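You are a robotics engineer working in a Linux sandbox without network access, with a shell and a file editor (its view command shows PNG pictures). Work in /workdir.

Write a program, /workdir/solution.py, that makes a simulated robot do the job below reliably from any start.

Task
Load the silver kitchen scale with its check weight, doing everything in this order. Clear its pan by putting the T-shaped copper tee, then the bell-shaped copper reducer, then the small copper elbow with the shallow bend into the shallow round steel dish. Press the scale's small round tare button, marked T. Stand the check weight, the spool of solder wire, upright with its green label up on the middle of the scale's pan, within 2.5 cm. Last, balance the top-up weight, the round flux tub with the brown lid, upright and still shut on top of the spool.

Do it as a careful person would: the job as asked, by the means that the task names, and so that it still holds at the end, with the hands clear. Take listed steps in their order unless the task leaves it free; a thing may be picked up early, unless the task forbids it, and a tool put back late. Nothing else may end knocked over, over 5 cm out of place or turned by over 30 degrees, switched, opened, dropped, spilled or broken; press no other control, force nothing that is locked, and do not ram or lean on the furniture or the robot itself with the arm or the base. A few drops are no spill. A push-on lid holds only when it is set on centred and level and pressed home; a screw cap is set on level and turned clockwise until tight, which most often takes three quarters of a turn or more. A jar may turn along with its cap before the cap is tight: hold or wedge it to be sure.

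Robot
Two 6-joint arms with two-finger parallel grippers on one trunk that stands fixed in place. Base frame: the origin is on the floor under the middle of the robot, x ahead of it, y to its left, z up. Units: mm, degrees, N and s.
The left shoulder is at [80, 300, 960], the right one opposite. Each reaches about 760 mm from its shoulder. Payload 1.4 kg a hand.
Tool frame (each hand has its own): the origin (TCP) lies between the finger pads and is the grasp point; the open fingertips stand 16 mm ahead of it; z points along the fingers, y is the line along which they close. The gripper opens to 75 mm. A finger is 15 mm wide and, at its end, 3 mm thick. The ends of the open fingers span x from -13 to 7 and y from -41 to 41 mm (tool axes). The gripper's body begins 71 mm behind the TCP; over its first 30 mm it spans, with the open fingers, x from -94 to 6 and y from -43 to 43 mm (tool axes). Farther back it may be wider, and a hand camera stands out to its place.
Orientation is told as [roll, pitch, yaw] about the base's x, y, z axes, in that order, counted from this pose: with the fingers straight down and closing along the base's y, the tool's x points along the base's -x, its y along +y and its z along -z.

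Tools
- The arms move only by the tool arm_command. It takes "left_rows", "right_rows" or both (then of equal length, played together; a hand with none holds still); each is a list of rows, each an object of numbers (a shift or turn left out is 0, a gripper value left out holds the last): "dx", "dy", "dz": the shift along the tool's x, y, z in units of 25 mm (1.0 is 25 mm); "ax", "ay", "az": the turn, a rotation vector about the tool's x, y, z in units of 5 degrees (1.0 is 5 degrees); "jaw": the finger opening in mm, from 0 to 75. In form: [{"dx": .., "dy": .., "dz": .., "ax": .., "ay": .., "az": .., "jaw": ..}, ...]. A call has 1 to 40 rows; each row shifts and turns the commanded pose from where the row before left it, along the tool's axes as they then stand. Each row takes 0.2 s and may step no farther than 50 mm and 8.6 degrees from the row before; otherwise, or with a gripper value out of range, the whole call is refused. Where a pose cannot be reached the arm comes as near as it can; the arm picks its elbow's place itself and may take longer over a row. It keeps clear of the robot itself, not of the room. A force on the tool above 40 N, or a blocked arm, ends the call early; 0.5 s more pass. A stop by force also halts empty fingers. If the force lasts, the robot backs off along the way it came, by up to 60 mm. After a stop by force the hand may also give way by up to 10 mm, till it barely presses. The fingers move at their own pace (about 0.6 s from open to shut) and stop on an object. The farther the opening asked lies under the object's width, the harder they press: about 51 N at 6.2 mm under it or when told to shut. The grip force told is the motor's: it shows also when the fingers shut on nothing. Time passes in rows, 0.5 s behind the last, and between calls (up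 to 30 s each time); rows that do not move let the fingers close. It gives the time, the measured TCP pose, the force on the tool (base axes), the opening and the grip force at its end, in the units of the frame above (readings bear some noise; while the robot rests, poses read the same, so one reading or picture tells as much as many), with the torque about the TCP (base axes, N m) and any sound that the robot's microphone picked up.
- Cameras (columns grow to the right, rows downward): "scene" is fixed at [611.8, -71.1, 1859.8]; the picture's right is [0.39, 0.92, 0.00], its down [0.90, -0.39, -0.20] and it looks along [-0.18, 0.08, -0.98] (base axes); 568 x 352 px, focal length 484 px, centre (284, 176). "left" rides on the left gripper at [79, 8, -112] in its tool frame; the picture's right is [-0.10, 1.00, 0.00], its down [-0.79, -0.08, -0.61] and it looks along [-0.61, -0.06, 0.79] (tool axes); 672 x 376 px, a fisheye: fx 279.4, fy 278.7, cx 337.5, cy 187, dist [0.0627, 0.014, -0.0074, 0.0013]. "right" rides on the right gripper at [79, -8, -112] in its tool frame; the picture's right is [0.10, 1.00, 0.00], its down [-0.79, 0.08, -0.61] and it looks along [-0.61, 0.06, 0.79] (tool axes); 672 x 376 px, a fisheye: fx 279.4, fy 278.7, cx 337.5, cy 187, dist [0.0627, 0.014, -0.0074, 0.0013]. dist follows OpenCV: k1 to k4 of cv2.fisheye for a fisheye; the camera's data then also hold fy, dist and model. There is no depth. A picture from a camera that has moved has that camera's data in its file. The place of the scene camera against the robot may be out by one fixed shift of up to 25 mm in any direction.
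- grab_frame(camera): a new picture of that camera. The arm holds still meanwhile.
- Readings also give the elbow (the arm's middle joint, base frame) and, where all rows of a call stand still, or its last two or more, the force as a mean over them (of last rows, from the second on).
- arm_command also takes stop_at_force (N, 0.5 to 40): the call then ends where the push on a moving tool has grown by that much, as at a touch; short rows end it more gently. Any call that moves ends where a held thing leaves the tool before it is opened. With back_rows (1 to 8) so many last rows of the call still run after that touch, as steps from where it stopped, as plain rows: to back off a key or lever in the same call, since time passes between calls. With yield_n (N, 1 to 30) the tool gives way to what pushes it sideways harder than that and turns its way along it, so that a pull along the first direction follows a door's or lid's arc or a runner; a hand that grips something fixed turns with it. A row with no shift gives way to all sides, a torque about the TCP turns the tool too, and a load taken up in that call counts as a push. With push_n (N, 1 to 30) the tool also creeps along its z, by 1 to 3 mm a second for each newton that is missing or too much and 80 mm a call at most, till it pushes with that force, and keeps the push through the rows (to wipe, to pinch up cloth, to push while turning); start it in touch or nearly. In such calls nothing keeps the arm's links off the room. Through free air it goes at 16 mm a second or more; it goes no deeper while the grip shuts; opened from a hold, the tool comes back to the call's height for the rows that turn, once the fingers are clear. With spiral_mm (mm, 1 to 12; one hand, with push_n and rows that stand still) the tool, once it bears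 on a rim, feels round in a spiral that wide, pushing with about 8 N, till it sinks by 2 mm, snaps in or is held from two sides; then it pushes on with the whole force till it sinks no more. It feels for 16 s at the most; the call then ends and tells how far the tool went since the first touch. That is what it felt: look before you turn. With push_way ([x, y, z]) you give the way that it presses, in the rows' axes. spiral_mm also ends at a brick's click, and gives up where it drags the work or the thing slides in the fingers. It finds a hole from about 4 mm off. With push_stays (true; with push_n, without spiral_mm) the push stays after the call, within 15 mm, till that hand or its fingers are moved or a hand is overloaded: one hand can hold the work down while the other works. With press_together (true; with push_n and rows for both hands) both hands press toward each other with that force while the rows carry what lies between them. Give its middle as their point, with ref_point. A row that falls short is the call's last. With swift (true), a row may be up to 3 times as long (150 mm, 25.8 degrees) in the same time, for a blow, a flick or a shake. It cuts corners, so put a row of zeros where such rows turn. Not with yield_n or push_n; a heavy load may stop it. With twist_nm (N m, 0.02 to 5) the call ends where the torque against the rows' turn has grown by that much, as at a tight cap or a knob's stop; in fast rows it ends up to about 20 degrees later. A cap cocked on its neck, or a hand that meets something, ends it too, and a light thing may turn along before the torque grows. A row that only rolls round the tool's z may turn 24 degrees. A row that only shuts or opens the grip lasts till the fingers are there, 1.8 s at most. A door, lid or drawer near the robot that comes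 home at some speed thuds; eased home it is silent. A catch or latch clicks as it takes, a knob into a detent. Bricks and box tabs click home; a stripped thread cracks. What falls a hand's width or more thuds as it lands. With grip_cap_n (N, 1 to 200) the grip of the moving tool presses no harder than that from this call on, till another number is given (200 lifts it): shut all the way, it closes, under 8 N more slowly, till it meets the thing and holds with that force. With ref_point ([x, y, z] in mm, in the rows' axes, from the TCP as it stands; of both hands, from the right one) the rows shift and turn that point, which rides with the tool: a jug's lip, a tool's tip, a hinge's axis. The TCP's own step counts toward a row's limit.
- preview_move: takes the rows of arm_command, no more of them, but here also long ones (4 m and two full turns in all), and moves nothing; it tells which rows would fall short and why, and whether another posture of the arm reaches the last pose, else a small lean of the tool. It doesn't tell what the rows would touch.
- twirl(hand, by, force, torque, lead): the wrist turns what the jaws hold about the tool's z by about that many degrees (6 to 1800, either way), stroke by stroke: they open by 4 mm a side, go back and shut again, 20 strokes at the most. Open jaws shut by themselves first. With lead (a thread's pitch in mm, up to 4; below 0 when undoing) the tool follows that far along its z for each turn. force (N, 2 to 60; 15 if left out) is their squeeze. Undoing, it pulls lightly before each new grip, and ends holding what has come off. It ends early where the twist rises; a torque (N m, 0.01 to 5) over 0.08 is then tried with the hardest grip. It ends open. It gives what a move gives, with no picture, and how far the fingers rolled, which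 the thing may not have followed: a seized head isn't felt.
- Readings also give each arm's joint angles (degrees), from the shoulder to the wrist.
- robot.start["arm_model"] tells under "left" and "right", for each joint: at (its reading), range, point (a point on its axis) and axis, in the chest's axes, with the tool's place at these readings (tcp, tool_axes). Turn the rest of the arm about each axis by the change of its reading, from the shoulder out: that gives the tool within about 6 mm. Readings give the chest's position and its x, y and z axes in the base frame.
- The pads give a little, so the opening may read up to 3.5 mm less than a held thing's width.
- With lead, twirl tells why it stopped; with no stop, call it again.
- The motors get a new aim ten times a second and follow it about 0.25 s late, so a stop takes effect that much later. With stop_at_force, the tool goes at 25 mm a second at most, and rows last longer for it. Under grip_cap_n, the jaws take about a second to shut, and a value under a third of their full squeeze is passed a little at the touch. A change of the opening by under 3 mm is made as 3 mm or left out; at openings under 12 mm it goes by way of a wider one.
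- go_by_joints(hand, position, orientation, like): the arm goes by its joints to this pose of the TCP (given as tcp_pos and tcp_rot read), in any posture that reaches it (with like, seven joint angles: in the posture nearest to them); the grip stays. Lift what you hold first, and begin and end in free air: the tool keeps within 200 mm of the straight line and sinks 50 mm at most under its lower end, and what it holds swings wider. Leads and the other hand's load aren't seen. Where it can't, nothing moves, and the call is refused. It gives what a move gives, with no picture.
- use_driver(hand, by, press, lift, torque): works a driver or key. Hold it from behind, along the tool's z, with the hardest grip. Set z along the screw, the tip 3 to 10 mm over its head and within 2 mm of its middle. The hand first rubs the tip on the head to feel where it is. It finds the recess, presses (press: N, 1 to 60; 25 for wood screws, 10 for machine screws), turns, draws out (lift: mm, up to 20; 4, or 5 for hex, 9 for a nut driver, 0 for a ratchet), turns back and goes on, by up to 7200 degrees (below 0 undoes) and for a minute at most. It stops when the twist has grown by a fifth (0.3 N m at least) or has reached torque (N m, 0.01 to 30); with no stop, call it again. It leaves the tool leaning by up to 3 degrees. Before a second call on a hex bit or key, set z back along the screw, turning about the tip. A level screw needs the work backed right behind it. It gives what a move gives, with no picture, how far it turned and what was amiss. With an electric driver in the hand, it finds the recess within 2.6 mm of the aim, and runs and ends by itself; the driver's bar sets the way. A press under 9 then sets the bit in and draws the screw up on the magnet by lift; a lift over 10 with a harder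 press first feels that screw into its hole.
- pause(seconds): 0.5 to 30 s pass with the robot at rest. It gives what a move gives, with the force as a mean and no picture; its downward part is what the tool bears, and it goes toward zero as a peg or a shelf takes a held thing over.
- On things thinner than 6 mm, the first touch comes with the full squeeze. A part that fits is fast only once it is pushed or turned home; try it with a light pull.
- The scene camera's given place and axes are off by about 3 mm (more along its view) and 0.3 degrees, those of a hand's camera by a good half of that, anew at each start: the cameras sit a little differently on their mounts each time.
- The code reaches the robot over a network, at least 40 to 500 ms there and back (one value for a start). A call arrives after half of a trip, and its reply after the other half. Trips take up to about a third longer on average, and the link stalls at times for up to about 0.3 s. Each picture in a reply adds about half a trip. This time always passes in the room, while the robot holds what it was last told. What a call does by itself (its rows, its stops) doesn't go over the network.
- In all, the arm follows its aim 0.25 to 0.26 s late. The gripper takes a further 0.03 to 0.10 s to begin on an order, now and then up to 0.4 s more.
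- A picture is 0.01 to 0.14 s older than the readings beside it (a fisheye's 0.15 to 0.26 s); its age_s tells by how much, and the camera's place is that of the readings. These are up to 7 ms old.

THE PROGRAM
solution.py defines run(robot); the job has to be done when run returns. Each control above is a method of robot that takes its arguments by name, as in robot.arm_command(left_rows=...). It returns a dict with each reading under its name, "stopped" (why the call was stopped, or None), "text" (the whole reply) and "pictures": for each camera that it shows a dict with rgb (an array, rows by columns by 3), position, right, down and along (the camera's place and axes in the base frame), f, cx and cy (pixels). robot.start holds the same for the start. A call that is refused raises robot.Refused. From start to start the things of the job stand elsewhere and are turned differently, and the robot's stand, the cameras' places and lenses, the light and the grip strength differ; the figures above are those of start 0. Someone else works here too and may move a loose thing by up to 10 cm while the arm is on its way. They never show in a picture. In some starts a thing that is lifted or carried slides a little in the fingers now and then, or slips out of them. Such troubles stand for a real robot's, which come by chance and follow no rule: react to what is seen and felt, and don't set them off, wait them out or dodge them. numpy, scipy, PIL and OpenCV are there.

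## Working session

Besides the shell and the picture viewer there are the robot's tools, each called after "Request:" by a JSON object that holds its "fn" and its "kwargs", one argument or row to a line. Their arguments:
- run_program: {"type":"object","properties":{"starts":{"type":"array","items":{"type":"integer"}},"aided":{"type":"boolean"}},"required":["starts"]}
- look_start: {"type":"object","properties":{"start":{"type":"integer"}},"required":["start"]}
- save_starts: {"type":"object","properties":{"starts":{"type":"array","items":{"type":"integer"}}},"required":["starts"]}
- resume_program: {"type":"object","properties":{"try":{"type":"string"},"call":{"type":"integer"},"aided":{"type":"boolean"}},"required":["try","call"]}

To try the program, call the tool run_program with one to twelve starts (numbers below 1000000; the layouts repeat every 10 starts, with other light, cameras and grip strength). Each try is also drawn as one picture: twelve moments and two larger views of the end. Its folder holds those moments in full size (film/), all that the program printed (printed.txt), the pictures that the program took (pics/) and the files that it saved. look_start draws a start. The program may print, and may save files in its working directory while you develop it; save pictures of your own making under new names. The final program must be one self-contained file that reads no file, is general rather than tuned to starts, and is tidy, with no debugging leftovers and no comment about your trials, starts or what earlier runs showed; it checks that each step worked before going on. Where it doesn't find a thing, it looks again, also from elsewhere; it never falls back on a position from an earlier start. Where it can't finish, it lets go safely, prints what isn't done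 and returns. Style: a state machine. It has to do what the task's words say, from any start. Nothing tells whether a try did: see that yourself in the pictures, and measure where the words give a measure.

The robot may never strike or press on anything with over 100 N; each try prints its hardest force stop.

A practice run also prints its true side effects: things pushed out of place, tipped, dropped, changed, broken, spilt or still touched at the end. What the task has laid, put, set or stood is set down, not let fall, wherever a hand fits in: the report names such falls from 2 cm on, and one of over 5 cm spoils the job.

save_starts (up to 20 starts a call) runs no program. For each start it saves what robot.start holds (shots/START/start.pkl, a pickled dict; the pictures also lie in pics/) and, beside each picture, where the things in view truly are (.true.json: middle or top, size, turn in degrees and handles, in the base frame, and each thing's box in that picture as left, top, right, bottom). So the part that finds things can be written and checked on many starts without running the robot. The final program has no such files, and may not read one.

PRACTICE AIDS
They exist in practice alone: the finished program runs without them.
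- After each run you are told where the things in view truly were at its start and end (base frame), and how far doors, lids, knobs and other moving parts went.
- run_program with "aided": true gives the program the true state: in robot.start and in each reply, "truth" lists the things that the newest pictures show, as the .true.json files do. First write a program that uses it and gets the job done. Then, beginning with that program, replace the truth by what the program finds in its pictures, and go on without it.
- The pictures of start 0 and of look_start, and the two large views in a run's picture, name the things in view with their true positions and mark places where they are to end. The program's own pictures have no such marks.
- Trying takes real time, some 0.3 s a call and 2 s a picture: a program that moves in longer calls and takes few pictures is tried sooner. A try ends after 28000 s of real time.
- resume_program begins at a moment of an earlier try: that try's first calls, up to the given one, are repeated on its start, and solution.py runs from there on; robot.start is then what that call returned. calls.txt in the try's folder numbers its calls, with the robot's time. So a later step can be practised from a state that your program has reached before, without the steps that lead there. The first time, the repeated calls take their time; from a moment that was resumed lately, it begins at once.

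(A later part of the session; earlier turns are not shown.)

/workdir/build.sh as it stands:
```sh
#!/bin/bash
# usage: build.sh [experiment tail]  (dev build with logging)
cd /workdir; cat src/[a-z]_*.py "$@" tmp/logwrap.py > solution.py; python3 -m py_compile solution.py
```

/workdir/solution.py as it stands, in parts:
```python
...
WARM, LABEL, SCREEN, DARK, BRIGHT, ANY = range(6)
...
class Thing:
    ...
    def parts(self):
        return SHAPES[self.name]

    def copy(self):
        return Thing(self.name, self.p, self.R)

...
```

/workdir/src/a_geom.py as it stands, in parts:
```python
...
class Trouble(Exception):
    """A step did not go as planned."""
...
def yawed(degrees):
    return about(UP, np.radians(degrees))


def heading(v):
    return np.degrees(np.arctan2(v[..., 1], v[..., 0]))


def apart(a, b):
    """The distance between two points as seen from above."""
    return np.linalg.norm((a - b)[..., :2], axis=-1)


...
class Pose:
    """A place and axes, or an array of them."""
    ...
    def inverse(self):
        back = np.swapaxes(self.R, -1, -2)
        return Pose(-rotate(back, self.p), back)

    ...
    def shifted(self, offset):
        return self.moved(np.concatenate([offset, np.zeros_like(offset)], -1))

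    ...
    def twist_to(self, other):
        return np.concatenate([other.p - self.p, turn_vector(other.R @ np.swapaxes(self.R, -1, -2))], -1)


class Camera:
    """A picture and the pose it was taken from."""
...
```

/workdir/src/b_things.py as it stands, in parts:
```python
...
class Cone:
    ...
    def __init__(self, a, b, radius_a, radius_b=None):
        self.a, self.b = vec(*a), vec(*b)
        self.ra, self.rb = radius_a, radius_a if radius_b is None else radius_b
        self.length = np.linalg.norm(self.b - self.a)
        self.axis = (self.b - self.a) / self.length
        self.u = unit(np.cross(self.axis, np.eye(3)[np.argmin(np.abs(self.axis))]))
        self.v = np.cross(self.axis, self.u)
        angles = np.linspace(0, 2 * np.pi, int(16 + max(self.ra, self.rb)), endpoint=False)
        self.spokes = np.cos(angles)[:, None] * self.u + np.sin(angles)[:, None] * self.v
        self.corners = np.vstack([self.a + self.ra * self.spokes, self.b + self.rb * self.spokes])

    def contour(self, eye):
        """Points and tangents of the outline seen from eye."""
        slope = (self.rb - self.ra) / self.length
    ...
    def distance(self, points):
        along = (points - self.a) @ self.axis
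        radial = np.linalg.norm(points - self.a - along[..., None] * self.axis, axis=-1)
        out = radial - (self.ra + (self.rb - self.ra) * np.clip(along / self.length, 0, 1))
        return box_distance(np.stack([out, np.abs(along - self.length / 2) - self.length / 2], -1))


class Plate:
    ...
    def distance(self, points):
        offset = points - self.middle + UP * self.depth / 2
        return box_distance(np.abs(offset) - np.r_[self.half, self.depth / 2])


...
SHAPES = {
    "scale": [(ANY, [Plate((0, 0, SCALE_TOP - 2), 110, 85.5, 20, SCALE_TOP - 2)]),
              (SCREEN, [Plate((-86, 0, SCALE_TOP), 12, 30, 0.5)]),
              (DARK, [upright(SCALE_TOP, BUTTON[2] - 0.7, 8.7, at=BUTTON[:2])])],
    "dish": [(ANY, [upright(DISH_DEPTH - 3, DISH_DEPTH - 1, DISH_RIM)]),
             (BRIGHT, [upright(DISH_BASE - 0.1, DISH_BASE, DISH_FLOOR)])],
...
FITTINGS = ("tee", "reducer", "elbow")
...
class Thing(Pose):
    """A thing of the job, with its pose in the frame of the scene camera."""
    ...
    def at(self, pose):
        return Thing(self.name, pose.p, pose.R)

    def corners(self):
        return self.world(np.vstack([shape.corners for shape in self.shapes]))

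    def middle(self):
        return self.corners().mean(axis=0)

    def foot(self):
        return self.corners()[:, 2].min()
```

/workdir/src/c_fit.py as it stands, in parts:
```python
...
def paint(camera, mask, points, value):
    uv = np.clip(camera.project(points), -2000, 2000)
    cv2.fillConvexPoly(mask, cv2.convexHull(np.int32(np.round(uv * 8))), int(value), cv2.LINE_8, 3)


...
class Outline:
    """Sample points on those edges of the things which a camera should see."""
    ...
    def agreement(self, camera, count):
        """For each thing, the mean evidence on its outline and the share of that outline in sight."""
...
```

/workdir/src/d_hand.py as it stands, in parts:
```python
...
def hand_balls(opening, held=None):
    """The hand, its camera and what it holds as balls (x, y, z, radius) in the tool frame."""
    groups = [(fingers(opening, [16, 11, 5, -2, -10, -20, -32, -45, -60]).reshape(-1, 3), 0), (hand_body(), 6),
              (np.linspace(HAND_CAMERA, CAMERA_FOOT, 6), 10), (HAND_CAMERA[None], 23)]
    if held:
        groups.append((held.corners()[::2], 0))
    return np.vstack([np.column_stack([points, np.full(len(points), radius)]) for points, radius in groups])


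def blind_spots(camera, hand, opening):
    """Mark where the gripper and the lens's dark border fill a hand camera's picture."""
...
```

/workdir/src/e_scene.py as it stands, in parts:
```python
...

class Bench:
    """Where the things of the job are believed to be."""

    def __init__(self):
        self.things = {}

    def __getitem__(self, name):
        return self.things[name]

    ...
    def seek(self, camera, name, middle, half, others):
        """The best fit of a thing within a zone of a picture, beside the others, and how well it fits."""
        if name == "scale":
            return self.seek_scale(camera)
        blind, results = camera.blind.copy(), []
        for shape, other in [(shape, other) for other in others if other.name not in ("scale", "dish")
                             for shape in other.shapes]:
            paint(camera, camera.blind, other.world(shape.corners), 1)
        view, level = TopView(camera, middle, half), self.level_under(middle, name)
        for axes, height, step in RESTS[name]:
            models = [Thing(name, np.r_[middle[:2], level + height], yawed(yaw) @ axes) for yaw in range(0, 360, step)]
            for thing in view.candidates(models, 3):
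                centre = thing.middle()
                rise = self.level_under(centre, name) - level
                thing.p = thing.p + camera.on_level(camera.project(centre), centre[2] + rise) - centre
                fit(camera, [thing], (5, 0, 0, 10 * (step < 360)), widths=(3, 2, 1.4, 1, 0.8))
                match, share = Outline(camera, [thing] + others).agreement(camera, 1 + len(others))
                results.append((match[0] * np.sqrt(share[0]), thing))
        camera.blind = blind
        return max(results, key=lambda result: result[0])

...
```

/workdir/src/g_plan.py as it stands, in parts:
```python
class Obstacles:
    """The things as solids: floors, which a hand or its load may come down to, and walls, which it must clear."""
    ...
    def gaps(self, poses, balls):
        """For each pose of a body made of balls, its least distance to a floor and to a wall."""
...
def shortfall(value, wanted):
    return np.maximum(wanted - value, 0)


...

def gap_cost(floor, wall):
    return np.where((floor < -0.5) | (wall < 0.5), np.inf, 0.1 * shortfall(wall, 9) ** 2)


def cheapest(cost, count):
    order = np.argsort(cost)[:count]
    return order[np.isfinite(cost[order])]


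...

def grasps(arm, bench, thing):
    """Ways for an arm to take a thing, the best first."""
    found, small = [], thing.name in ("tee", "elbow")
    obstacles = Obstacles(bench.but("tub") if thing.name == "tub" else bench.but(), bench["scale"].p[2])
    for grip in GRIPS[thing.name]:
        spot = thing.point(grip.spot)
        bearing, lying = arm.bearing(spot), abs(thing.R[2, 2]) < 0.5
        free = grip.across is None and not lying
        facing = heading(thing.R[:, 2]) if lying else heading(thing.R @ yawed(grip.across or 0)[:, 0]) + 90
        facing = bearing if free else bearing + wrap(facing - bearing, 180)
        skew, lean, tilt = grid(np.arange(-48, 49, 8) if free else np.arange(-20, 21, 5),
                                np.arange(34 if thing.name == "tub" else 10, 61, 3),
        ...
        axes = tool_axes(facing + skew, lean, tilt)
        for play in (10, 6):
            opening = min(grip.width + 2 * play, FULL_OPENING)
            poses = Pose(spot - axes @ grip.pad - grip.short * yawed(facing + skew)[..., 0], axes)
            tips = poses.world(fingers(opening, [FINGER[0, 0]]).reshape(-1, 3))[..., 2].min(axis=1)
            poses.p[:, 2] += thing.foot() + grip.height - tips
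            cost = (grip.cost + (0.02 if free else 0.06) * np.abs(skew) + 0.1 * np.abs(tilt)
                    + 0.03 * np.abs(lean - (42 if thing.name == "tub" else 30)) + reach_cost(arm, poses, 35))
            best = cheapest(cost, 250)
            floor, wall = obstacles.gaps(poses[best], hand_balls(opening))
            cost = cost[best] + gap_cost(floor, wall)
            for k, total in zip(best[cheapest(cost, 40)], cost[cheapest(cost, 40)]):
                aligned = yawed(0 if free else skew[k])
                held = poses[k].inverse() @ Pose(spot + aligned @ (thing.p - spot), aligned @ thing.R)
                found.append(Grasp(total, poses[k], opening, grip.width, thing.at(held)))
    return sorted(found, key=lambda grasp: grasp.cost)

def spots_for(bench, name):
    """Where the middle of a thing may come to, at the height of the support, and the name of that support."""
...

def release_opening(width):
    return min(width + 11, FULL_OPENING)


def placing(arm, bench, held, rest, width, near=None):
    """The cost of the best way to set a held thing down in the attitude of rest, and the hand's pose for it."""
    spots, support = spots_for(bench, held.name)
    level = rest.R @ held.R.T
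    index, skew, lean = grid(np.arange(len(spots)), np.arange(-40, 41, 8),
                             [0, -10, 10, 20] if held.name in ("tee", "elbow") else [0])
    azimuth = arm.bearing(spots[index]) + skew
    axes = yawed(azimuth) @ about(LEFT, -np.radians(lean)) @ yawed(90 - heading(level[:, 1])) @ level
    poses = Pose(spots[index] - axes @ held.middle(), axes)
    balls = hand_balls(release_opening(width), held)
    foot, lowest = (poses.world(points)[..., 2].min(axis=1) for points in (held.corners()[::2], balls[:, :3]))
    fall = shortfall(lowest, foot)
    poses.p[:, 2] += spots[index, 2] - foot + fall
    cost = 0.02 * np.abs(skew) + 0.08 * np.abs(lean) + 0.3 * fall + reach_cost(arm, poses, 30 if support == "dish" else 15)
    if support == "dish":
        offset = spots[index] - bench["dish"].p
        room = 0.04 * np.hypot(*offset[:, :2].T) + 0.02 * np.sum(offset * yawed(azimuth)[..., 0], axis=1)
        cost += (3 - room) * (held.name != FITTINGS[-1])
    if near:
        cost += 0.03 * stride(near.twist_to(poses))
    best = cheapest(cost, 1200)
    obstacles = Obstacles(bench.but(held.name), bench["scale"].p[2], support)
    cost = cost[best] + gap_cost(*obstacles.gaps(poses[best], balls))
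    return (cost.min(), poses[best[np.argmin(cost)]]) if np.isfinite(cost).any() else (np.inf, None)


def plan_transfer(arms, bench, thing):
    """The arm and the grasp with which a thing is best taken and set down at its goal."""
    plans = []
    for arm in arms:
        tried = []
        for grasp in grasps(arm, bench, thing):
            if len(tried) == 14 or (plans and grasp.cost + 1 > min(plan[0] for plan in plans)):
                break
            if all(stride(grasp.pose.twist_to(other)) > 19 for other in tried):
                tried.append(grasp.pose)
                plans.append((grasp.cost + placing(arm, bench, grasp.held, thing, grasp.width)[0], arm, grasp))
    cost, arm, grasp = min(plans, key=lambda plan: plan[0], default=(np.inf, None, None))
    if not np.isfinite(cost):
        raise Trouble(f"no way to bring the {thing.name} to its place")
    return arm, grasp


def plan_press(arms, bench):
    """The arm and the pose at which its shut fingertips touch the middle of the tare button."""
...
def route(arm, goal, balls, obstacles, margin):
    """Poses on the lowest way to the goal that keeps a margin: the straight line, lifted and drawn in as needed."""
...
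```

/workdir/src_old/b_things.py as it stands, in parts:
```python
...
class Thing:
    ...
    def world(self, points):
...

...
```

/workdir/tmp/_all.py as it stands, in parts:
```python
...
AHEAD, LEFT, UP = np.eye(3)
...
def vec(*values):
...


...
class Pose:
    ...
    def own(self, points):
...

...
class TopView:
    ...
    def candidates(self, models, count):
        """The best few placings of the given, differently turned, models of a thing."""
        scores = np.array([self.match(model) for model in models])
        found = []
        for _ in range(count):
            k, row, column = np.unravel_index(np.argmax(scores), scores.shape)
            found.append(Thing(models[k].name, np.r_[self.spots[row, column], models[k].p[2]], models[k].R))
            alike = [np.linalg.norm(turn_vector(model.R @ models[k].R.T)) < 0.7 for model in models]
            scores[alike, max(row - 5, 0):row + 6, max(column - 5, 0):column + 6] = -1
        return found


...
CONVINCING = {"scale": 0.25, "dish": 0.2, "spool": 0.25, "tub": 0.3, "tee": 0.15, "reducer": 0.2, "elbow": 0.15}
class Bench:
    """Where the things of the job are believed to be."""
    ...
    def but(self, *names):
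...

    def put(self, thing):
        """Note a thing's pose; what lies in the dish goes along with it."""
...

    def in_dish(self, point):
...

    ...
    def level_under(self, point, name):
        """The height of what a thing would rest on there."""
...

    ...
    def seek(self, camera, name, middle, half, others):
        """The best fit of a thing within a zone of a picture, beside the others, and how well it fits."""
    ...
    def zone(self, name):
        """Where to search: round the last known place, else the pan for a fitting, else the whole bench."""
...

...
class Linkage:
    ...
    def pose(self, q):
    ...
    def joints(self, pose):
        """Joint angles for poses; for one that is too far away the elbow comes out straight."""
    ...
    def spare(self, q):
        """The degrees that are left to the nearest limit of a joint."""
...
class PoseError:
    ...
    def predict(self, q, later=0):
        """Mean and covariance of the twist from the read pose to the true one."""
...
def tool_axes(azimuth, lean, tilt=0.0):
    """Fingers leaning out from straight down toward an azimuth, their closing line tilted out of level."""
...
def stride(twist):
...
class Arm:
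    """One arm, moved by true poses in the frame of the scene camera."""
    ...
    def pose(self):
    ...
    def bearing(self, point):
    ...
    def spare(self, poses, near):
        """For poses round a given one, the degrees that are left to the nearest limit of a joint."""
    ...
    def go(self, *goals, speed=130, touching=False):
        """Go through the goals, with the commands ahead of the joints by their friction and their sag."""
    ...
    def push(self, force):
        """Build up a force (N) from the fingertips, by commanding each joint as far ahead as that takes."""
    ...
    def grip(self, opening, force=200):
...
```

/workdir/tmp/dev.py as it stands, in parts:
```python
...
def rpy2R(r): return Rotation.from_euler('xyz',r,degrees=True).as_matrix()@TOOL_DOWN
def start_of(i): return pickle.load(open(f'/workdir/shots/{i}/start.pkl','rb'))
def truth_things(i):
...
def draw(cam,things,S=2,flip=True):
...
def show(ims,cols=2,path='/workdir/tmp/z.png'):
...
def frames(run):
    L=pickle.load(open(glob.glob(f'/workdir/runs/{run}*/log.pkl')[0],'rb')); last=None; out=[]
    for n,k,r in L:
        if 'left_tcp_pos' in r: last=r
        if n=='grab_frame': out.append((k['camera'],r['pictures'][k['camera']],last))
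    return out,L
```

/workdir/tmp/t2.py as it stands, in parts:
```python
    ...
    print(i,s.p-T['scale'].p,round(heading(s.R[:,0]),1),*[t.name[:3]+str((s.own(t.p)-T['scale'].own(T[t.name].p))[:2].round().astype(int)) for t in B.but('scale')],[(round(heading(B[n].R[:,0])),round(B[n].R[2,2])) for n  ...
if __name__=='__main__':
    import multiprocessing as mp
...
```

```bash
cd /workdir; cat > src/h_job.py <<'E'


SURVEY_ORDER = ["scale", "dish", "spool", "tub", "reducer", "tee", "elbow"]
STEPS = {"tee": "put the tee into the dish", "reducer": "put the reducer into the dish",
         "elbow": "put the elbow into the dish", "tare": "press the tare button",
         "spool": "stand the spool on the middle of the pan", "tub": "balance the tub on the spool"}
DESTINATION = {"tee": "dish", "reducer": "dish", "elbow": "dish", "spool": "scale", "tub": "spool"}
SQUEEZE = {"tee": 30, "reducer": 30, "elbow": 30, "spool": 200, "tub": 28}
PRESS_FORCE = 7.0
MOST_TRIES = 6
AT_REST, IN_QUESTION, IN_HAND = (1, 0, 0, 1), (3, 0, 0, 5), (5, 5, 8, 8)


class Job:
    """The state machine: each state is a method that gives the next one."""

    def __init__(self, robot):
        self.robot, self.bench = robot, Bench()
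        self.arms = [Arm(robot, side) for side in ("left", "right")]
        self.arm = self.step = self.grasp = self.held = self.origin = self.target = None
        self.missing, self.tared, self.tries = list(SURVEY_ORDER), False, Counter()

    def run(self):
        state = self.clear_view
        while state:
            try:
                state = state()
            except (Trouble, self.robot.Refused) as trouble:
                print(f"Trouble in {state.__name__} ({self.step}): {trouble}")
                self.tries["trouble"] += 1
                state = self.recover if self.tries["trouble"] < 4 * MOST_TRIES else self.report()

    # Seeing

    def scene(self):
        return Camera(self.robot.grab_frame(camera="scene")["pictures"]["scene"])

    def look(self, *in_question):
        """Refine the hand's pose, the things and the load by the hand's camera.

        Gives the picture and, by name, how well each thing that should be in sight fits it.
        """
        things = self.bench.but()
        slack = [IN_QUESTION if thing.name in in_question else AT_REST for thing in things]
        if self.held:
            things, slack = things + [self.held.at(self.arm.pose @ self.held)], slack + [IN_HAND]
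        camera, fitted = self.arm.look(things, slack)
        match, share = Outline(camera, fitted).agreement(camera, len(fitted))
        for thing, fits in zip(fitted, match > 0.2):
            if self.held and thing.name == self.held.name:
                self.held = thing.at(self.arm.pose.inverse() @ thing) if fits else self.held
            elif fits:
                self.bench.things[thing.name] = thing
        return camera, {thing.name: m for thing, m, s in zip(fitted, match, share) if s > 0.15}

    def confirm(self, name):
        """Look at a thing, and search round about if it isn't where it was."""
        for _ in range(2):
            camera, matches = self.look(name)
            if matches.get(name, 1) > CONVINCING[name] + 0.1:
                return
            print(f"The {name} is not where it was; searching.")
            others = self.bench.but(name)
            carried = [self.held.at(self.arm.pose @ self.held)] if self.held else []
            score, thing = max((self.bench.seek(view, name, *self.bench.zone(name), others + carried)
                                for view in (camera, self.scene())), key=lambda result: result[0])
            if score < CONVINCING[name]:
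                break
            self.bench.put(thing)
        raise Trouble(f"lost sight of the {name}")

    def done(self, step):
        if step == "tare":
            return self.tared
        if step not in self.bench.things or DESTINATION[step] not in self.bench.things or step in self.missing:
            return False
        middle = self.bench[step].middle()
        return self.bench.in_dish(middle) if step in FITTINGS else apart(middle, spots_for(self.bench, step)[0][0]) < 16

    # Moving

    def travel(self, goal, margin=18, speed=130):
        obstacles = Obstacles(self.bench.but(), self.bench["scale"].p[2])
        opening = self.arm.width if self.held else max(self.arm.width, self.arm.jaw)
        self.arm.go(*route(self.arm, goal, hand_balls(opening, self.held), obstacles, margin), speed=speed)

    def park(self, arm):
        """Take a hand up and aside, out of the scene camera's view of the work."""
        azimuth = np.sign(arm.linkage.base[1]) * (30 + 8 * min(self.tries["search"], 3))
        goal = Pose(arm.linkage.base + 250 * yawed(azimuth)[:, 0] + 90 * UP, tool_axes(azimuth, 15))
        if np.linalg.norm(goal.p - arm.pose.p) < 25:
            return
        if arm is self.arm:
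            self.travel(goal, margin=30, speed=170)
        else:
            arm.go(arm.pose.shifted(UP * shortfall(arm.pose.p[2], goal.p[2] - 70)), goal, speed=170)

    def lookout(self, point):
        """Bring the hand to a safe height, from where its camera sees round a point, and look."""
        azimuth = self.arm.bearing(point)
        out = np.clip(apart(point, self.arm.linkage.base) - 190, 240, 380)
        place = np.r_[self.arm.linkage.base[:2], self.bench["scale"].p[2] + 145] + out * yawed(azimuth)[:, 0]
        self.arm.go(Pose(place, tool_axes(azimuth, 20)), speed=170)
        return self.look()[0]

    def find_hand(self):
        """Before an arm comes near anything, learn from a lookout where its hand truly is."""
        if not self.arm.error.sights:
            self.lookout(self.bench["scale"].p)
        if not self.arm.error.sights:
            raise Trouble("the hand's camera does not find the things")

    @staticmethod
    def backed_off(pose, way):
        return pose.shifted(way * (0.25 * UP - pose.R[:, 2]))

    def check_load(self):
        if self.arm.width < self.grasp.width - 12:
            raise Trouble(f"the {self.step} is not in the fingers")

    # States

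    def clear_view(self):
        for arm in self.arms:
            self.park(arm)
        self.arm = None
        return self.survey

    def survey(self):
        stacked = self.step == "tub" and self.done("tub")
        names = [name for name in SURVEY_ORDER if not (stacked and name == "spool")]
        self.missing = self.bench.survey(self.scene(), names)
        return self.choose_step

    def choose_step(self):
        self.step = next((step for step in STEPS if not self.done(step)), None)
        if self.step is None:
            return self.report
        if {"scale", self.step, DESTINATION.get(self.step)} & set(self.missing):
            return self.search
        self.tries[self.step] += 1
        if self.tries[self.step] > MOST_TRIES:
            return self.report
        return self.aim if self.step == "tare" else self.approach

    def search(self):
        """Look for what the scene camera didn't show from the hands' cameras, then from it once more."""
        print("Not seen:", ", ".join(self.missing))
        self.tries["search"] += 1
        if self.tries["search"] > MOST_TRIES:
            return self.report
        for self.arm in self.arms if "scale" not in self.missing else []:
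            self.find_hand()
            camera = self.lookout(self.bench.zone(self.missing[0])[0])
            self.missing = self.bench.survey(camera, self.missing)
            self.park(self.arm)
            if not self.missing:
                return self.choose_step
        return self.clear_view

    def approach(self):
        """Close in on the thing in stages, with a look and a new plan at each."""
        self.arm, self.grasp = plan_transfer(self.arms, self.bench, self.bench[self.step])
        self.find_hand()
        for way, margin in ((65, 25), (24, 8)):
            for _ in range(3):
                self.arm.jaw, before = self.grasp.opening, self.grasp.pose
                self.travel(self.backed_off(before, way), margin, speed=2 * way)
                self.confirm(self.step)
                self.grasp = plan_transfer([self.arm], self.bench, self.bench[self.step], before)[1]
                if stride(before.twist_to(self.grasp.pose)) < way / 2:
                    break
        return self.take

    def take(self):
        """Bring the fingers round the thing, check that they are there, and shut them."""
        self.arm.jaw = self.grasp.opening
        relative = self.bench[self.step].inverse() @ self.grasp.pose
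        for _ in range(3):
            self.arm.go(self.bench[self.step] @ relative, speed=25)
            matches = self.look(self.step)[1]
            if matches.get(self.step, 1) < CONVINCING[self.step]:
                raise Trouble(f"the {self.step} is not between the fingers")
            goal = self.bench[self.step] @ relative
            if np.linalg.norm(goal.p - self.arm.pose.p) < 3.5:
                break
            self.arm.go(self.backed_off(goal, 16), speed=40)
        else:
            raise Trouble("the hand does not come to its place")
        self.origin = self.bench[self.step]
        self.arm.grip(0, SQUEEZE[self.step])
        if abs(self.arm.width - self.grasp.width) > 7:
            raise Trouble(f"the fingers shut to {self.arm.width:.0f} mm instead of {self.grasp.width}")
        self.held = self.grasp.held
        del self.bench.things[self.step]
        return self.lift

    def lift(self):
        self.unloaded = self.arm.bias
        self.arm.go(self.arm.pose.shifted(UP * 24), speed=35)
        self.check_load()
        self.look()
        return self.carry

    def plan_place(self):
        self.target = placing(self.arm, self.bench, self.held, self.origin, self.arm.width, self.target)[1]
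        if self.target is None:
            raise Trouble(f"no way to set the {self.step} down with this grip")
        return self.target.shifted(UP * (34 if self.step in FITTINGS else 14))

    def carry(self):
        """Bring the load to just above its place, as a look from there confirms it."""
        self.target = None
        above = self.plan_place()
        for _ in range(4):
            self.travel(above, margin=12, speed=80)
            self.check_load()
            self.confirm(DESTINATION[self.step])
            above = self.plan_place()
            if apart(above.p, self.arm.pose.p) < 9 and stride(above.twist_to(self.arm.pose)) < 25:
                return self.set_down
        raise Trouble(f"the {self.step} does not come over its place")

    def set_down(self):
        self.arm.go(self.target.shifted(UP * 10), self.target.shifted(-UP * 2), speed=25, touching=True)
        self.check_load()
        self.confirm(DESTINATION[self.step])
        load = self.held.at(self.arm.pose @ self.held)
        spots = spots_for(self.bench, self.step)[0]
        if apart(spots, load.middle()).min() > 9:
            self.arm.go(self.arm.pose.shifted(UP * 16), speed=35)
            self.tries[self.step] += 1
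            if self.tries[self.step] > MOST_TRIES:
                raise Trouble(f"the {self.step} keeps missing its place")
            return self.carry
        gap = load.foot() - spots[0, 2]
        self.arm.bias = self.unloaded
        self.arm.go(self.arm.pose.shifted(-UP * np.clip(gap + 2, 2, 12)), speed=20, touching=True)
        return self.let_go

    def let_go(self):
        load = self.held.at(self.arm.pose @ self.held)
        load.p[2] += self.bench.level_under(load.middle(), self.step) - load.foot()
        self.bench.things[self.step], self.held = load, None
        self.arm.grip(release_opening(self.arm.width))
        self.arm.go(self.backed_off(self.arm.pose, 40), speed=45)
        self.look(self.step)
        return self.clear_view

    def aim(self):
        self.arm, self.target = plan_press(self.arms, self.bench)
        self.find_hand()
        self.arm.jaw = 0
        for height in (50, 14):
            self.travel(self.target.shifted(UP * height), margin=height / 2, speed=2.5 * height)
            self.confirm("scale")
            self.target = plan_press([self.arm], self.bench)[1]
        return self.press

    def press(self):
        self.arm.go(self.target, speed=15, touching=True)
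        self.look("scale")
        self.arm.push(-UP * PRESS_FORCE)
        self.look("scale")
        self.arm.go(self.backed_off(self.arm.pose, 40), speed=45)
        self.look("scale")
        self.tared = True
        return self.clear_view

    def recover(self):
        """Set down what the hand still holds, open it, and draw back."""
        arm, load = self.arm, self.held
        if load and arm.width > self.grasp.width - 12 and self.tries["putting back"] < 2:
            self.tries["putting back"] += 1
            home = self.origin @ load.inverse()
            self.travel(home.shifted(UP * 14), margin=12, speed=80)
            arm.bias = self.unloaded
            arm.go(home.shifted(-UP * 3), speed=25, touching=True)
            self.tries["putting back"] = 0
            return self.let_go
        if load:
            self.bench.things[self.step], self.held = load.at(arm.pose @ load), None
        if arm and self.grasp and self.step != "tare":
            arm.grip(max(self.grasp.opening, arm.jaw))
        if arm:
            arm.go(self.backed_off(arm.pose, 40), speed=45)
        return self.clear_view

    def report(self):
        undone = [words for step, words in STEPS.items() if not self.done(step)]
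        print("Not done: " + "; ".join(undone) if undone else "The job is done.")


def run(robot):
    Job(robot).run()
E
python3 - <<'E'
s=open('/workdir/src/g_plan.py').read()
s=s.replace('def grasps(arm, bench, thing):','def grasps(arm, bench, thing, near):')
s=s.replace('''    found, small = [], thing.name in ("tee", "elbow")
''','''    found = []
''')
s=s.replace('''            best = cheapest(cost, 250)''','''            if near:
                cost += 0.05 * stride(near.twist_to(poses))
            best = cheapest(cost, 250)''')
s=s.replace('def plan_transfer(arms, bench, thing):','def plan_transfer(arms, bench, thing, near=None):').replace('grasps(arm, bench, thing):','grasps(arm, bench, thing, near):')
open('/workdir/src/g_plan.py','w').write(s)
E
cat > tmp/plan_test.py <<'E'
from dev import *
def desc(arm,p):
    q=arm.linkage.joints(p); lean=np.degrees(np.arccos(-p.R[2,2])); 
    return f'{arm.side[0]} az{heading(p.R[:,1])-90-arm.bearing(p.p):4.0f} ln{lean:3.0f} tl{np.degrees(np.arcsin(p.R[2,1])):3.0f} sp{arm.linkage.spare(q):3.0f}'
def job(a):
    i,seed=a
    class R: start=start_of(i)
    arms=[Arm(R,s) for s in ('left','right')]; B=Bench()
    for t in truth_things(i): B.put(t)
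    out=f'{i} '
    if seed:
        rng=np.random.default_rng(seed)
        for _ in range(100):
            d=yawed(rng.uniform(0,360))[:,0]*rng.uniform(50,100); p=B['dish'].p+d
            if SHAPES['scale'][0][1][0].distance(B['scale'].own(p)+UP*10)>80 and apart(p,B['tub'].p)>118: break
        B['dish'].p=p; out+=f'dish {p[:2]} r{apart(p,arms[0].linkage.base):.0f}'
    for n in ('tee','reducer','elbow','tare','spool','tub'):
        t0=time.time()
        if seed and n=='tare': break
        if n=='tare': arm,p=plan_press(arms,B); out+='\n   tare '+desc(arm,p); continue
        try: arm,g=plan_transfer(arms,B,B[n])
        except Trouble as e: out+=f'\n   {n} FAIL {e}'; del B.things[n]; continue
        th=B[n]; gg=Obstacles(B.but('tub') if n=='tub' else B.but(),890).gaps(g.pose[None],hand_balls(g.opening)); del B.things[n]
        c,p=placing(arm,B,g.held,th,g.width); t1=time.time()-t0
        gp=Obstacles(B.but(),890,DESTINATION[n]).gaps(p[None],hand_balls(release_opening(g.width),g.held))
        arm.read=g.pose.shifted(UP*20); arm.q=arm.linkage.joints(arm.read); t0=time.time(); ob=Obstacles(B.but(),890); balls=hand_balls(g.width,g.held)
        try:
            r=route(arm,p.shifted(UP*(34 if n in FITTINGS else 14)),balls,ob,12); P=Pose([x.p for x in r],[x.R for x in r])
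            rs=f'route top {P.p[:,2].max():.0f} gap {np.minimum(*ob.gaps(P,balls)).min():.0f} sp {arm.linkage.spare(arm.linkage.joints(P)).min():.0f}'
        except Trouble as e: rs='FAIL '+str(e)
        B.things[n]=g.held.at(p@g.held)
        if not seed or g.cost+c>8 or 'FAIL' in rs:
          out+=f'\n   {n:7} c{g.cost:4.1f} w{g.width} o{g.opening:.0f} {desc(arm,g.pose)} gap{gg[1][0]:3.0f} | c{c:4.1f} {desc(arm,p)} gap{gp[1][0]:3.0f} at{((B[n].middle()-B[DESTINATION[n]].p)[:2]).round().astype(int)} {rs} t{t1:.1f} {time.time()-t0:.1f}'
    print(out,flush=True)
if __name__=='__main__':
    import multiprocessing as mp
    jobs=[(i,0) for i in map(int,sys.argv[1].split(','))] if len(sys.argv)<3 else [(k%10,k+1) for k in range(int(sys.argv[2]))]
    mp.Pool(2).map(job,jobs,1)
E
cd tmp; OMP_NUM_THREADS=1 python3 plan_test.py 0,2,3,6,7,8
```

```text
0 
   tee     c 0.5 w38 o58 l az  23 ln 46 tl  0 sp 40 gap 10 | c 2.0 l az  -0 ln 46 tl  0 sp 41 gap  8 at[12 18] route top 967 gap 11 sp 34 t4.9 0.3
   reducer c 1.8 w43 o63 l az   0 ln 52 tl  0 sp 28 gap 10 | c 6.6 l az  -0 ln 52 tl  0 sp 48 gap  2 at[24 18] route top 972 gap 9 sp 23 t1.9 0.4
   elbow   c 0.4 w21 o41 l az  48 ln 43 tl  0 sp 42 gap  8 | c 0.4 l az -16 ln 43 tl  0 sp 39 gap  8 at[ -6 -30] route top 969 gap 12 sp 32 t1.4 0.2
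   tare r az  -0 ln 27 tl  0 sp 42
   spool   c 0.4 w58 o75 r az   0 ln 43 tl  0 sp 64 gap 10 | c 0.4 r az   0 ln 43 tl  0 sp 29 gap 40 at[18  0] route top 947 gap 10 sp 25 t0.1 0.2
   tub     c 0.0 w70 o75 l az   0 ln 43 tl  0 sp 47 gap 40 | c 0.0 l az   0 ln 43 tl  0 sp 42 gap 40 at[0 0] route top 994 gap 11 sp 38 t0.1 0.3
2 
   tee     c 0.2 w38 o58 l az  25 ln 37 tl  0 sp 42 gap 10 | c 2.0 l az  -0 ln 37 tl  0 sp 62 gap 11 at[ -6 -24] route top 969 gap 12 sp 37 t5.7 0.2
   reducer c 0.0 w43 o63 l az   0 ln 31 tl  0 sp 47 gap 10 | c 2.2 l az  40 ln 31 tl  0 sp 36 gap  8 at[18 24] route top 974 gap 13 sp 28 t5.7 0.4
   elbow   c 0.3 w21 o41 l az  51 ln 37 tl  0 sp 39 gap  8 | c 1.0 l az -16 ln 37 tl  0 sp 63 gap  6 at[-30  18] route top 968 gap 10 sp 35 t1.5 0.2
   tare r az  -0 ln 24 tl  0 sp 42
   spool   c 0.2 w58 o75 r az  -0 ln 37 tl  0 sp 62 gap 10 | c 0.0 r az   0 ln 37 tl  0 sp 37 gap 40 at[18  0] route top 948 gap 10 sp 33 t0.1 0.2
   tub     c 0.0 w70 o75 l az   0 ln 43 tl  0 sp 37 gap 40 | c 0.0 l az   0 ln 43 tl  0 sp 58 gap 40 at[0 0] route top 994 gap 11 sp 41 t0.1 0.3
3 
   tee     c 0.2 w38 o58 l az  20 ln 37 tl  0 sp 52 gap 10 | c 2.5 l az  -0 ln 37 tl  0 sp 38 gap  9 at[-30   0] route top 963 gap 10 sp 30 t5.3 0.3
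   reducer c 0.4 w43 o63 l az   0 ln 43 tl  0 sp 70 gap 10 | c 5.2 l az   8 ln 43 tl  0 sp 23 gap  5 at[24 18] route top 973 gap 10 sp 7 t2.5 0.4
   elbow   c 0.2 w21 o41 l az  45 ln 31 tl  0 sp 39 gap  8 | c 5.0 l az   0 ln 51 tl  0 sp 41 gap  3 at[ 30 -30] route top 972 gap 13 sp 34 t7.7 0.3
   tare l az   0 ln 24 tl  0 sp 41
   spool   c 0.5 w58 o75 l az   0 ln 46 tl  0 sp 43 gap 10 | c 0.0 l az  -0 ln 46 tl  0 sp 70 gap 40 at[18  0] route top 950 gap 11 sp 39 t0.1 0.2
   tub     c 0.0 w70 o75 l az   0 ln 43 tl  0 sp 36 gap 40 | c 0.0 l az   0 ln 43 tl  0 sp 61 gap 40 at[0 0] route top 994 gap 14 sp 39 t0.1 0.2
6 
   tee     c 0.7 w38 o58 l az  28 ln 52 tl  0 sp 39 gap 10 | c 2.1 l az  -0 ln 52 tl  0 sp 42 gap  8 at[  6 -18] route top 967 gap 11 sp 35 t4.0 0.3
   reducer c 0.3 w43 o63 l az  -0 ln 40 tl  0 sp 42 gap 10 | c 3.6 l az  -8 ln 40 tl  0 sp 35 gap  6 at[-30  12] route top 974 gap 12 sp 26 t4.7 0.3
   elbow   c 1.5 w21 o41 l az  53 ln 49 tl -8 sp 46 gap  8 | c 6.1 l az   8 ln 49 tl -8 sp 34 gap  1 at[24 36] route top 1004 gap 11 sp 19 t7.3 0.3
   tare r az  -0 ln 27 tl  0 sp 46
   spool   c 0.2 w58 o75 r az   0 ln 37 tl  0 sp 66 gap 10 | c 0.6 r az   0 ln 37 tl  0 sp 27 gap 40 at[18  0] route top 948 gap 11 sp 23 t0.1 0.2
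   tub     c 0.0 w70 o75 l az   0 ln 43 tl  0 sp 50 gap 40 | c 0.5 l az  -0 ln 43 tl  0 sp 29 gap 40 at[0 0] route top 994 gap 11 sp 24 t0.1 0.2
7 
   tee     c 0.1 w38 o58 l az  33 ln 34 tl  0 sp 42 gap 10 | c 2.0 l az  -0 ln 34 tl  0 sp 41 gap 10 at[ -6 -24] route top 970 gap 11 sp 33 t8.2 0.2
   reducer c 0.4 w43 o63 l az   0 ln 43 tl  0 sp 66 gap 10 | c 2.3 l az  40 ln 43 tl  0 sp 39 gap  8 at[18 24] route top 973 gap 12 sp 31 t5.5 0.4
   elbow   c 0.7 w21 o41 l az  59 ln 37 tl  0 sp 33 gap  8 | c 1.0 l az -16 ln 37 tl  0 sp 58 gap  6 at[-30  18] route top 970 gap 10 sp 29 t2.5 0.2
   tare r az  -0 ln 21 tl  0 sp 43
   spool   c 0.0 w58 o75 r az  -0 ln 31 tl  0 sp 58 gap 10 | c 0.0 r az   0 ln 31 tl  0 sp 48 gap 40 at[18  0] route top 948 gap 10 sp 45 t0.1 0.2
   tub     c 0.1 w70 o75 l az  -0 ln 40 tl  0 sp 35 gap 40 | c 0.0 l az   0 ln 40 tl  0 sp 54 gap 40 at[0 0] route top 994 gap 11 sp 39 t0.1 0.2
8 
   tee     c 0.6 w38 o58 l az  30 ln 49 tl  0 sp 52 gap 10 | c 2.1 l az  -0 ln 49 tl  0 sp 41 gap  8 at[  6 -18] route top 962 gap 10 sp 34 t6.0 0.3
   reducer c 0.2 w43 o63 l az   0 ln 37 tl  0 sp 45 gap 10 | c 3.5 l az  -8 ln 37 tl  0 sp 34 gap  7 at[-30  12] route top 974 gap 11 sp 24 t4.1 0.4
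   elbow   c 1.5 w21 o41 l az  56 ln 49 tl -8 sp 48 gap  8 | c 6.1 l az   8 ln 49 tl -8 sp 40 gap  1 at[24 36] route top 1004 gap 12 sp 29 t7.2 0.3
   tare r az   0 ln 21 tl  0 sp 40
   spool   c 0.0 w58 o75 r az   0 ln 31 tl  0 sp 53 gap 10 | c 0.0 r az  -0 ln 31 tl  0 sp 36 gap 40 at[18  0] route top 951 gap 11 sp 32 t0.1 0.2
   tub     c 0.0 w70 o75 l az   0 ln 43 tl  0 sp 40 gap 40 | c 0.0 l az   0 ln 43 tl  0 sp 48 gap 40 at[0 0] route top 994 gap 11 sp 44 t0.1 0.3
```

```bash
cd /workdir; python3 - <<'E'
s=open('src/b_things.py').read()
s=s.replace('''        self.corners = np.vstack([self.a + self.ra * self.spokes, self.b + self.rb * self.spokes])
''','''        self.corners = np.vstack([self.a + self.ra * self.spokes, self.b + self.rb * self.spokes])
        ends = self.corners.reshape(2, -1, 3)[:, ::3]
        self.skin = np.vstack([self.a, *np.linspace(*ends, int(self.length // 11) + 2)])
''')
s=s.replace('''    def middle(self):''','''    def skin(self):
        return self.world(np.vstack([shape.skin for shape in self.shapes]))

    def middle(self):''')
open('src/b_things.py','w').write(s)
s=open('src/d_hand.py').read()
s=s.replace('held.corners()[::2]','held.skin()')
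open('src/d_hand.py','w').write(s)
s=open('src/g_plan.py').read()
s=s.replace('held.corners()[::2]','held.skin()')
s=s.replace('width + 11','width + 8')
s=s.replace('''        offset = spots[index] - bench["dish"].p
        room = 0.04 * np.hypot(*offset[:, :2].T) + 0.02 * np.sum(offset * yawed(azimuth)[..., 0], axis=1)
        cost += (3 - room) * (held.name != FITTINGS[-1])
''','''        dish = bench["dish"].p
        cost += PACKING[held.name][1] * apart(spots[index], dish + yawed(arm.bearing(dish)) @ PACKING[held.name][0])
''')
s=s.replace('''def release_opening''','''# The places in the dish (away from the arm, to its left) that leave room for what follows, and what a mm off costs.
PACKING = {"tee": (vec(0, 40, 0), 0.15), "reducer": (vec(28, -26, 0), 0.08), "elbow": (vec(-28, -15, 0), 0.01)}


def release_opening''')
s=s.replace('''def gap_cost(floor, wall):
    return np.where((floor < -0.5) | (wall < 0.5), np.inf, 0.1 * shortfall(wall, 9) ** 2)''','''def gap_cost(floor, wall):
    return np.where((floor < -0.5) | (wall < 0.5), np.inf, 0.15 * shortfall(wall, 7) ** 2)''')
open('src/g_plan.py','w').write(s)
E
cd tmp; cat > pack_test.py <<'E'
from dev import *
def job(a):
    i,seed,pk=a
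    for n,v in zip(FITTINGS,pk): PACKING[n]=(vec(*v[:2],0),v[2])
    class R: start=start_of(i)
    arm=Arm(R,'left'); B=Bench()
    for t in truth_things(i): B.put(t)
    if seed:
        rng=np.random.default_rng(seed)
        for _ in range(100):
            d=yawed(rng.uniform(0,360))[:,0]*rng.uniform(50,100); p=B['dish'].p+d
            if SHAPES['scale'][0][1][0].distance(B['scale'].own(p)+UP*10)>80 and apart(p,B['tub'].p)>118: break
        B['dish'].p=p
    res=[]
    for n in FITTINGS:
        try: _,g=plan_transfer([arm],B,B[n])
        except Trouble as e: res.append('FAIL'); del B.things[n]; continue
        th=B[n]; del B.things[n]
        c,p=placing(arm,B,g.held,th,g.width)
        gp=Obstacles(B.but(),890,DESTINATION[n]).gaps(p[None],hand_balls(release_opening(g.width),g.held))
        B.things[n]=g.held.at(p@g.held); o=(B[n].middle()-B['dish'].p)@yawed(arm.bearing(B['dish'].p))
        res.append(f'{gp[1][0]:2.0f}({o[0]:3.0f},{o[1]:3.0f})ln{np.degrees(np.arccos(-p.R[2,2])):2.0f}')
    return f'{i} r{apart(B["dish"].p,arm.linkage.base):.0f} tub{((B["tub"].p-B["dish"].p)@yawed(arm.bearing(B["dish"].p)))[:2].round()} '+' '.join(res)
if __name__=='__main__':
    import multiprocessing as mp
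    for pk in eval(sys.argv[1]):
        print(pk); print('\n'.join(mp.Pool(2).map(job,[(i%10,i*(i>9),pk) for i in range(int(sys.argv[2]),int(sys.argv[3]))],1)))
E
time OMP_NUM_THREADS=1 python3 pack_test.py '[[(0,40,.15),(28,-26,.08),(-28,-15,.01)],[(38,10,.15),(-15,-30,.08),(-20,30,.01)]]' 0 10
```

```text
[(0, 40, 0.15), (28, -26, 0.08), (-28, -15, 0.01)]
0 r592 tub[-183.  -31.]  5(  2, 25)ln46  5( 10,-29)ln52  5(-36, -5)ln37
1 r531 tub[-179.  -12.]  7( -2, 24)ln31  6( 14,-29)ln37  6(-29,-14)ln31
2 r493 tub[-132.  -22.]  6(  1, 25)ln37  7( 18,-27)ln31  7(-28,-12)ln37
3 r595 tub[-243.  -17.]  6( -2, 24)ln43  4(  8,-30)ln43  5(-36, -8)ln37
4 r509 tub[-149.  -32.]  6(  2, 25)ln37  7( 17,-28)ln34  6(-29,-11)ln37
5 r580 tub[-220.  -41.]  6(  3, 25)ln43  5( 16,-28)ln46  6(-29,-10)ln37
6 r618 tub[-197.  -53.]  7(  1, 25)ln55  4( 12,-28)ln52  5(-35, -8)ln44
7 r544 tub[-219.  -64.]  6(  0, 25)ln34  6( 13,-28)ln37  6(-33,-14)ln33
8 r607 tub[-236.  -69.]  6(  1, 25)ln46  5( 12,-28)ln49  5(-35, -7)ln40
9 r507 tub[-149.  -44.]  6(  3, 25)ln37  6( 16,-28)ln31  6(-29,-10)ln37
[(38, 10, 0.15), (-15, -30, 0.08), (-20, 30, 0.01)]
0 r592 tub[-183.  -31.]  7( 17,  9)ln46  3(-21,-21)ln52  4(-16, 28)ln40
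1 r531 tub[-179.  -12.]  7( 17,  7)ln37  5(-16,-25)ln31  6(-20, 28)ln31
2 r493 tub[-132.  -22.]  6( 22, 10)ln37  8(-14,-21)ln31  6(-23, 26)ln37
3 r595 tub[-243.  -17.]  7( 18,  7)ln46  6(-29,-14)ln37  2( -3, 42)ln41
4 r509 tub[-149.  -32.]  7( 17,  9)ln37  6(-14,-27)ln34  7(-29, 26)ln27
5 r580 tub[-220.  -41.]  7( 17,  8)ln43  6(-21,-21)ln40  4(-16, 28)ln37
6 r618 tub[-197.  -53.]  7( 18,  4)ln52  4(-28,-12)ln40  3(  4, 38)ln51
7 r544 tub[-219.  -64.]  7( 17,  4)ln40  5(-26,-19)ln31  5( -9, 35)ln32
8 r607 tub[-236.  -69.]  7( 18,  4)ln49  6(-27,-18)ln37  5( -1, 36)ln45
9 r507 tub[-149.  -44.]  7( 17,  8)ln37  5(-15,-26)ln31  7(-28, 27)ln27
real	2m9.726s
user	3m54.139s
sys	0m12.681s
```

```bash
cd /workdir
cat > tmp/logwrap.py <<'E'


import pickle as _pickle, time as _time, traceback as _tb
np.set_printoptions(precision=1, suppress=True, linewidth=200)
_dbg = open('dbg.txt', 'w'); _looks = []; _clock = [0]; _job = [None]
def _d(*a): print(*a, file=_dbg, flush=True)
class _Rec:
    def __init__(s, robot):
        s._r = robot; s.start = robot.start; s.Refused = robot.Refused; s.log = [('start', {}, robot.start)]
    def __getattr__(s, name):
        def f(**k):
            r = getattr(s._r, name)(**k); s.log.append((name, k, r)); _clock[0] = r.get('clock', _clock[0])
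            extra = [l for l in r['text'].split('\n') if name == 'arm_command' and not l.startswith(('left', 'right', 'chest', 'clock', 'stops so'))]
            if extra: _d('    !', len(s.log) - 1, extra)
            return r
        return f
def _n(): return len(_job[0].robot.log) - 1
def _wrap(cls, name, after, before=None):
    f = getattr(cls, name)
    def g(s, *a, **k):
        if before: before(s, a, k)
        r = f(s, *a, **k); after(s, r, a, k); return r
    g.__name__ = name; setattr(cls, name, g)
def _look(s, r, a, k):
    cam, fitted = r; m, sh = Outline(cam, fitted).agreement(cam, len(fitted))
    _looks.append((_n(), s.side, cam.p, cam.R, [(t.name, t.p, t.R) for t in fitted], [(t.name, t.p, t.R) for t in a[0]], s.pose.p, s.pose.R))
    e = s.error.predict(s.q)[0]
    _d(f'    look {_n()} s{cam.score:.0f} err', e[:3], np.degrees(e[3:]), ' '.join(f'{t.name[:3]}{x*100:.0f}/{y*100:.0f}' + (f'd{np.linalg.norm(t.p-o.p):.0f}' if np.linalg.norm(t.p-o.p) > 1.5 else '') for t, o, x, y in zip(fitted, a[0], m, sh) if y > .05))
_wrap(Arm, 'look', _look)
_wrap(Arm, 'go', lambda s, r, a, k: _d(f'    go {_n()} to', a[-1].p, 'miss', s.pose.p - a[-1].p, f'{np.degrees(np.linalg.norm(s.pose.twist_to(a[-1])[3:])):.1f} ln{np.degrees(np.arccos(-s.pose.R[2,2])):.0f} w{s.width} F', np.array(s.reply[s.side + '_ft_force'])))
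_wrap(Arm, 'grip', lambda s, r, a, k: _d(f'    grip {_n()}', a, s.width, s.reply[s.side + '_grip_force']))
_wrap(Bench, 'seek', lambda s, r, a, k: _d(f'    seek {a[1]} {r[0]:.2f}', r[1].p, round(heading(r[1].R[:, 0])), round(r[1].R[2, 2])))
for _name, _f in list(vars(Job).items()):
    if _name in 'clear_view survey search approach take lift carry set_down let_go aim press recover report'.split():
        _wrap(Job, _name, lambda *a: None, lambda s, a, k, _name=_name: _d(_name, s.step, s.arm and s.arm.side, 'call', _n(), 't', _clock[0]))
def run(robot):
    rec = _Rec(robot); job = _job[0] = Job(rec)
    try: job.run()
    except BaseException: _d(_tb.format_exc()); raise
    finally:
        for n, k, r in rec.log:
            for p in r.get('pictures', {}).values(): p['rgb'] = cv2.imencode('.png', np.ascontiguousarray(p['rgb']))[1]
        _pickle.dump(rec.log, open('log.pkl', 'wb')); _pickle.dump(_looks, open('looks.pkl', 'wb'))
E
cat >> tmp/dev.py <<'E'
def rundir(run): return glob.glob(f'/workdir/runs/{run}*')[0] if not os.path.isdir(f'/workdir/runs/{run}') else f'/workdir/runs/{run}'
def load(run):
    L=pickle.load(open(rundir(run)+'/log.pkl','rb'))
    for n,k,r in L:
        for p in r.get('pictures',{}).values():
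            if p['rgb'].ndim<3: p['rgb']=cv2.imdecode(p['rgb'],1)
    return L,{l[0]:l for l in pickle.load(open(rundir(run)+'/looks.pkl','rb'))}
def reading(L,i):
    while 'left_tcp_pos' not in L[i][2]: i-=1
    return L[i][2]
def looked(L,K,i):
    side=L[i][1]['camera']; c=Camera(L[i][2]['pictures'][side])
    if i not in K: return c,[]
    r=reading(L,i); blind_spots(c,Pose(r[side+'_tcp_pos'],rpy2R(r[side+'_tcp_rot'])),r[side+'_width'])
    c.p,c.R=K[i][2:4]; return c,[Thing(*t) for t in K[i][4]]
E
cat > tmp/v.py <<'E'
# v.py RUN calls [cols] [raw]: overlay of looks
from dev import *
L,K=load(sys.argv[1]); ims=[]
for i in map(int,sys.argv[2].split(',')):
    c,th=looked(L,K,i)
    im=draw(c,th,1) if th and len(sys.argv)<5 else (c.rgb[::-1,::-1] if c.dist is not None else c.rgb).copy()
    cv2.putText(im,str(i),(5,20),0,0.6,(255,255,0),2); ims.append(im)
show(ims,int(sys.argv[3]) if len(sys.argv)>3 else 2)
E
cd tmp; cat > t8.py <<'E'
from dev import *
for i in (0,1,3,4,11,13,16,17):
    C=Camera(start_of(i)['pictures']['scene']); B=Bench(); B.survey(C,['scale','tub','reducer','tee','elbow'])
    o=''
    for t in B.but('scale'):
        m=np.zeros_like(C.blind)
        for s in t.parts[-1][1]: paint(C,m,t.world(s.corners),1)
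        r,g,b=np.median(C.rgb[m>0],0); px=C.rgb[m>0].astype(float); hue=(px[:,1]-px[:,2])/np.maximum(px[:,0]-px[:,2],1)
        o+=f' {t.name} {r:.0f},{g:.0f},{b:.0f} warm{np.median(C.cues[m>0][:,0]):.2f} hue{np.median(hue):.2f}'
    print(i,o,np.median(C.rgb.reshape(-1,3),0))
E
python3 t8.py
```

```text
0  tub 123,94,73 warm0.24 hue0.43 reducer 79,59,45 warm0.23 hue0.42 tee 114,85,64 warm0.23 hue0.43 elbow 116,90,66 warm0.20 hue0.44 [86. 79. 68.]
1  tub 155,96,91 warm0.34 hue0.08 reducer 129,107,88 warm0.17 hue0.42 tee 163,138,119 warm0.14 hue0.43 elbow 164,132,112 warm0.15 hue0.42 [131. 123. 110.]
3  tub 146,89,78 warm0.37 hue0.14 reducer 124,98,76 warm0.22 hue0.44 tee 160,121,97 warm0.20 hue0.44 elbow 146,116,93 warm0.20 hue0.45 [128. 117. 100.]
4  tub 151,109,83 warm0.28 hue0.39 reducer 104,71,51 warm0.29 hue0.38 tee 139,99,72 warm0.26 hue0.40 elbow 147,102,73 warm0.27 hue0.39 [102.  87.  71.]
11  tub 143,105,80 warm0.30 hue0.42 reducer 126,92,67 warm0.28 hue0.41 tee 157,116,89 warm0.24 hue0.43 elbow 156,116,86 warm0.26 hue0.42 [131. 112.  89.]
13  tub 158,94,82 warm0.39 hue0.14 reducer 133,102,78 warm0.24 hue0.42 tee 169,136,108 warm0.19 hue0.43 elbow 166,128,102 warm0.19 hue0.43 [141. 127. 107.]
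16  tub 174,147,128 warm0.15 hue0.42 reducer 94,74,61 warm0.18 hue0.38 tee 125,98,82 warm0.14 hue0.40 elbow 126,103,90 warm0.12 hue0.38 [101.  98.  92.]
17  tub 164,127,101 warm0.22 hue0.41 reducer 100,73,56 warm0.25 hue0.40 tee 128,99,75 warm0.18 hue0.41 elbow 151,119,93 warm0.17 hue0.41 [124. 107.  90.]
```

```bash
cd /workdir; python3 - <<'E'
s=open('src/e_scene.py').read()
s=s.replace('''                results.append((match[0] * np.sqrt(share[0]), thing))
        camera.blind''','''                results.append((match[0] * np.sqrt(share[0]) * right_hue(camera, thing), thing))
        camera.blind''')
s=s.replace('''class Bench:''','''def right_hue(camera, thing):
    """Whether what should be brown or copper is so in the picture, rather than red or yellow."""
    kind, shapes = thing.parts[-1]
    area = np.zeros_like(camera.blind)
    for shape in shapes:
        paint(camera, area, thing.world(shape.corners), 1)
    red, green, blue = camera.rgb[area > camera.blind].astype(float).T
    return kind != WARM or (len(red) > 0 and 0.26 < np.median((green - blue) / np.maximum(red - blue, 1)) < 0.7)


class Bench:''')
open('src/e_scene.py','w').write(s)
E
./build.sh; wc solution.py
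```

```text
 1407  7935 68641 solution.py
```

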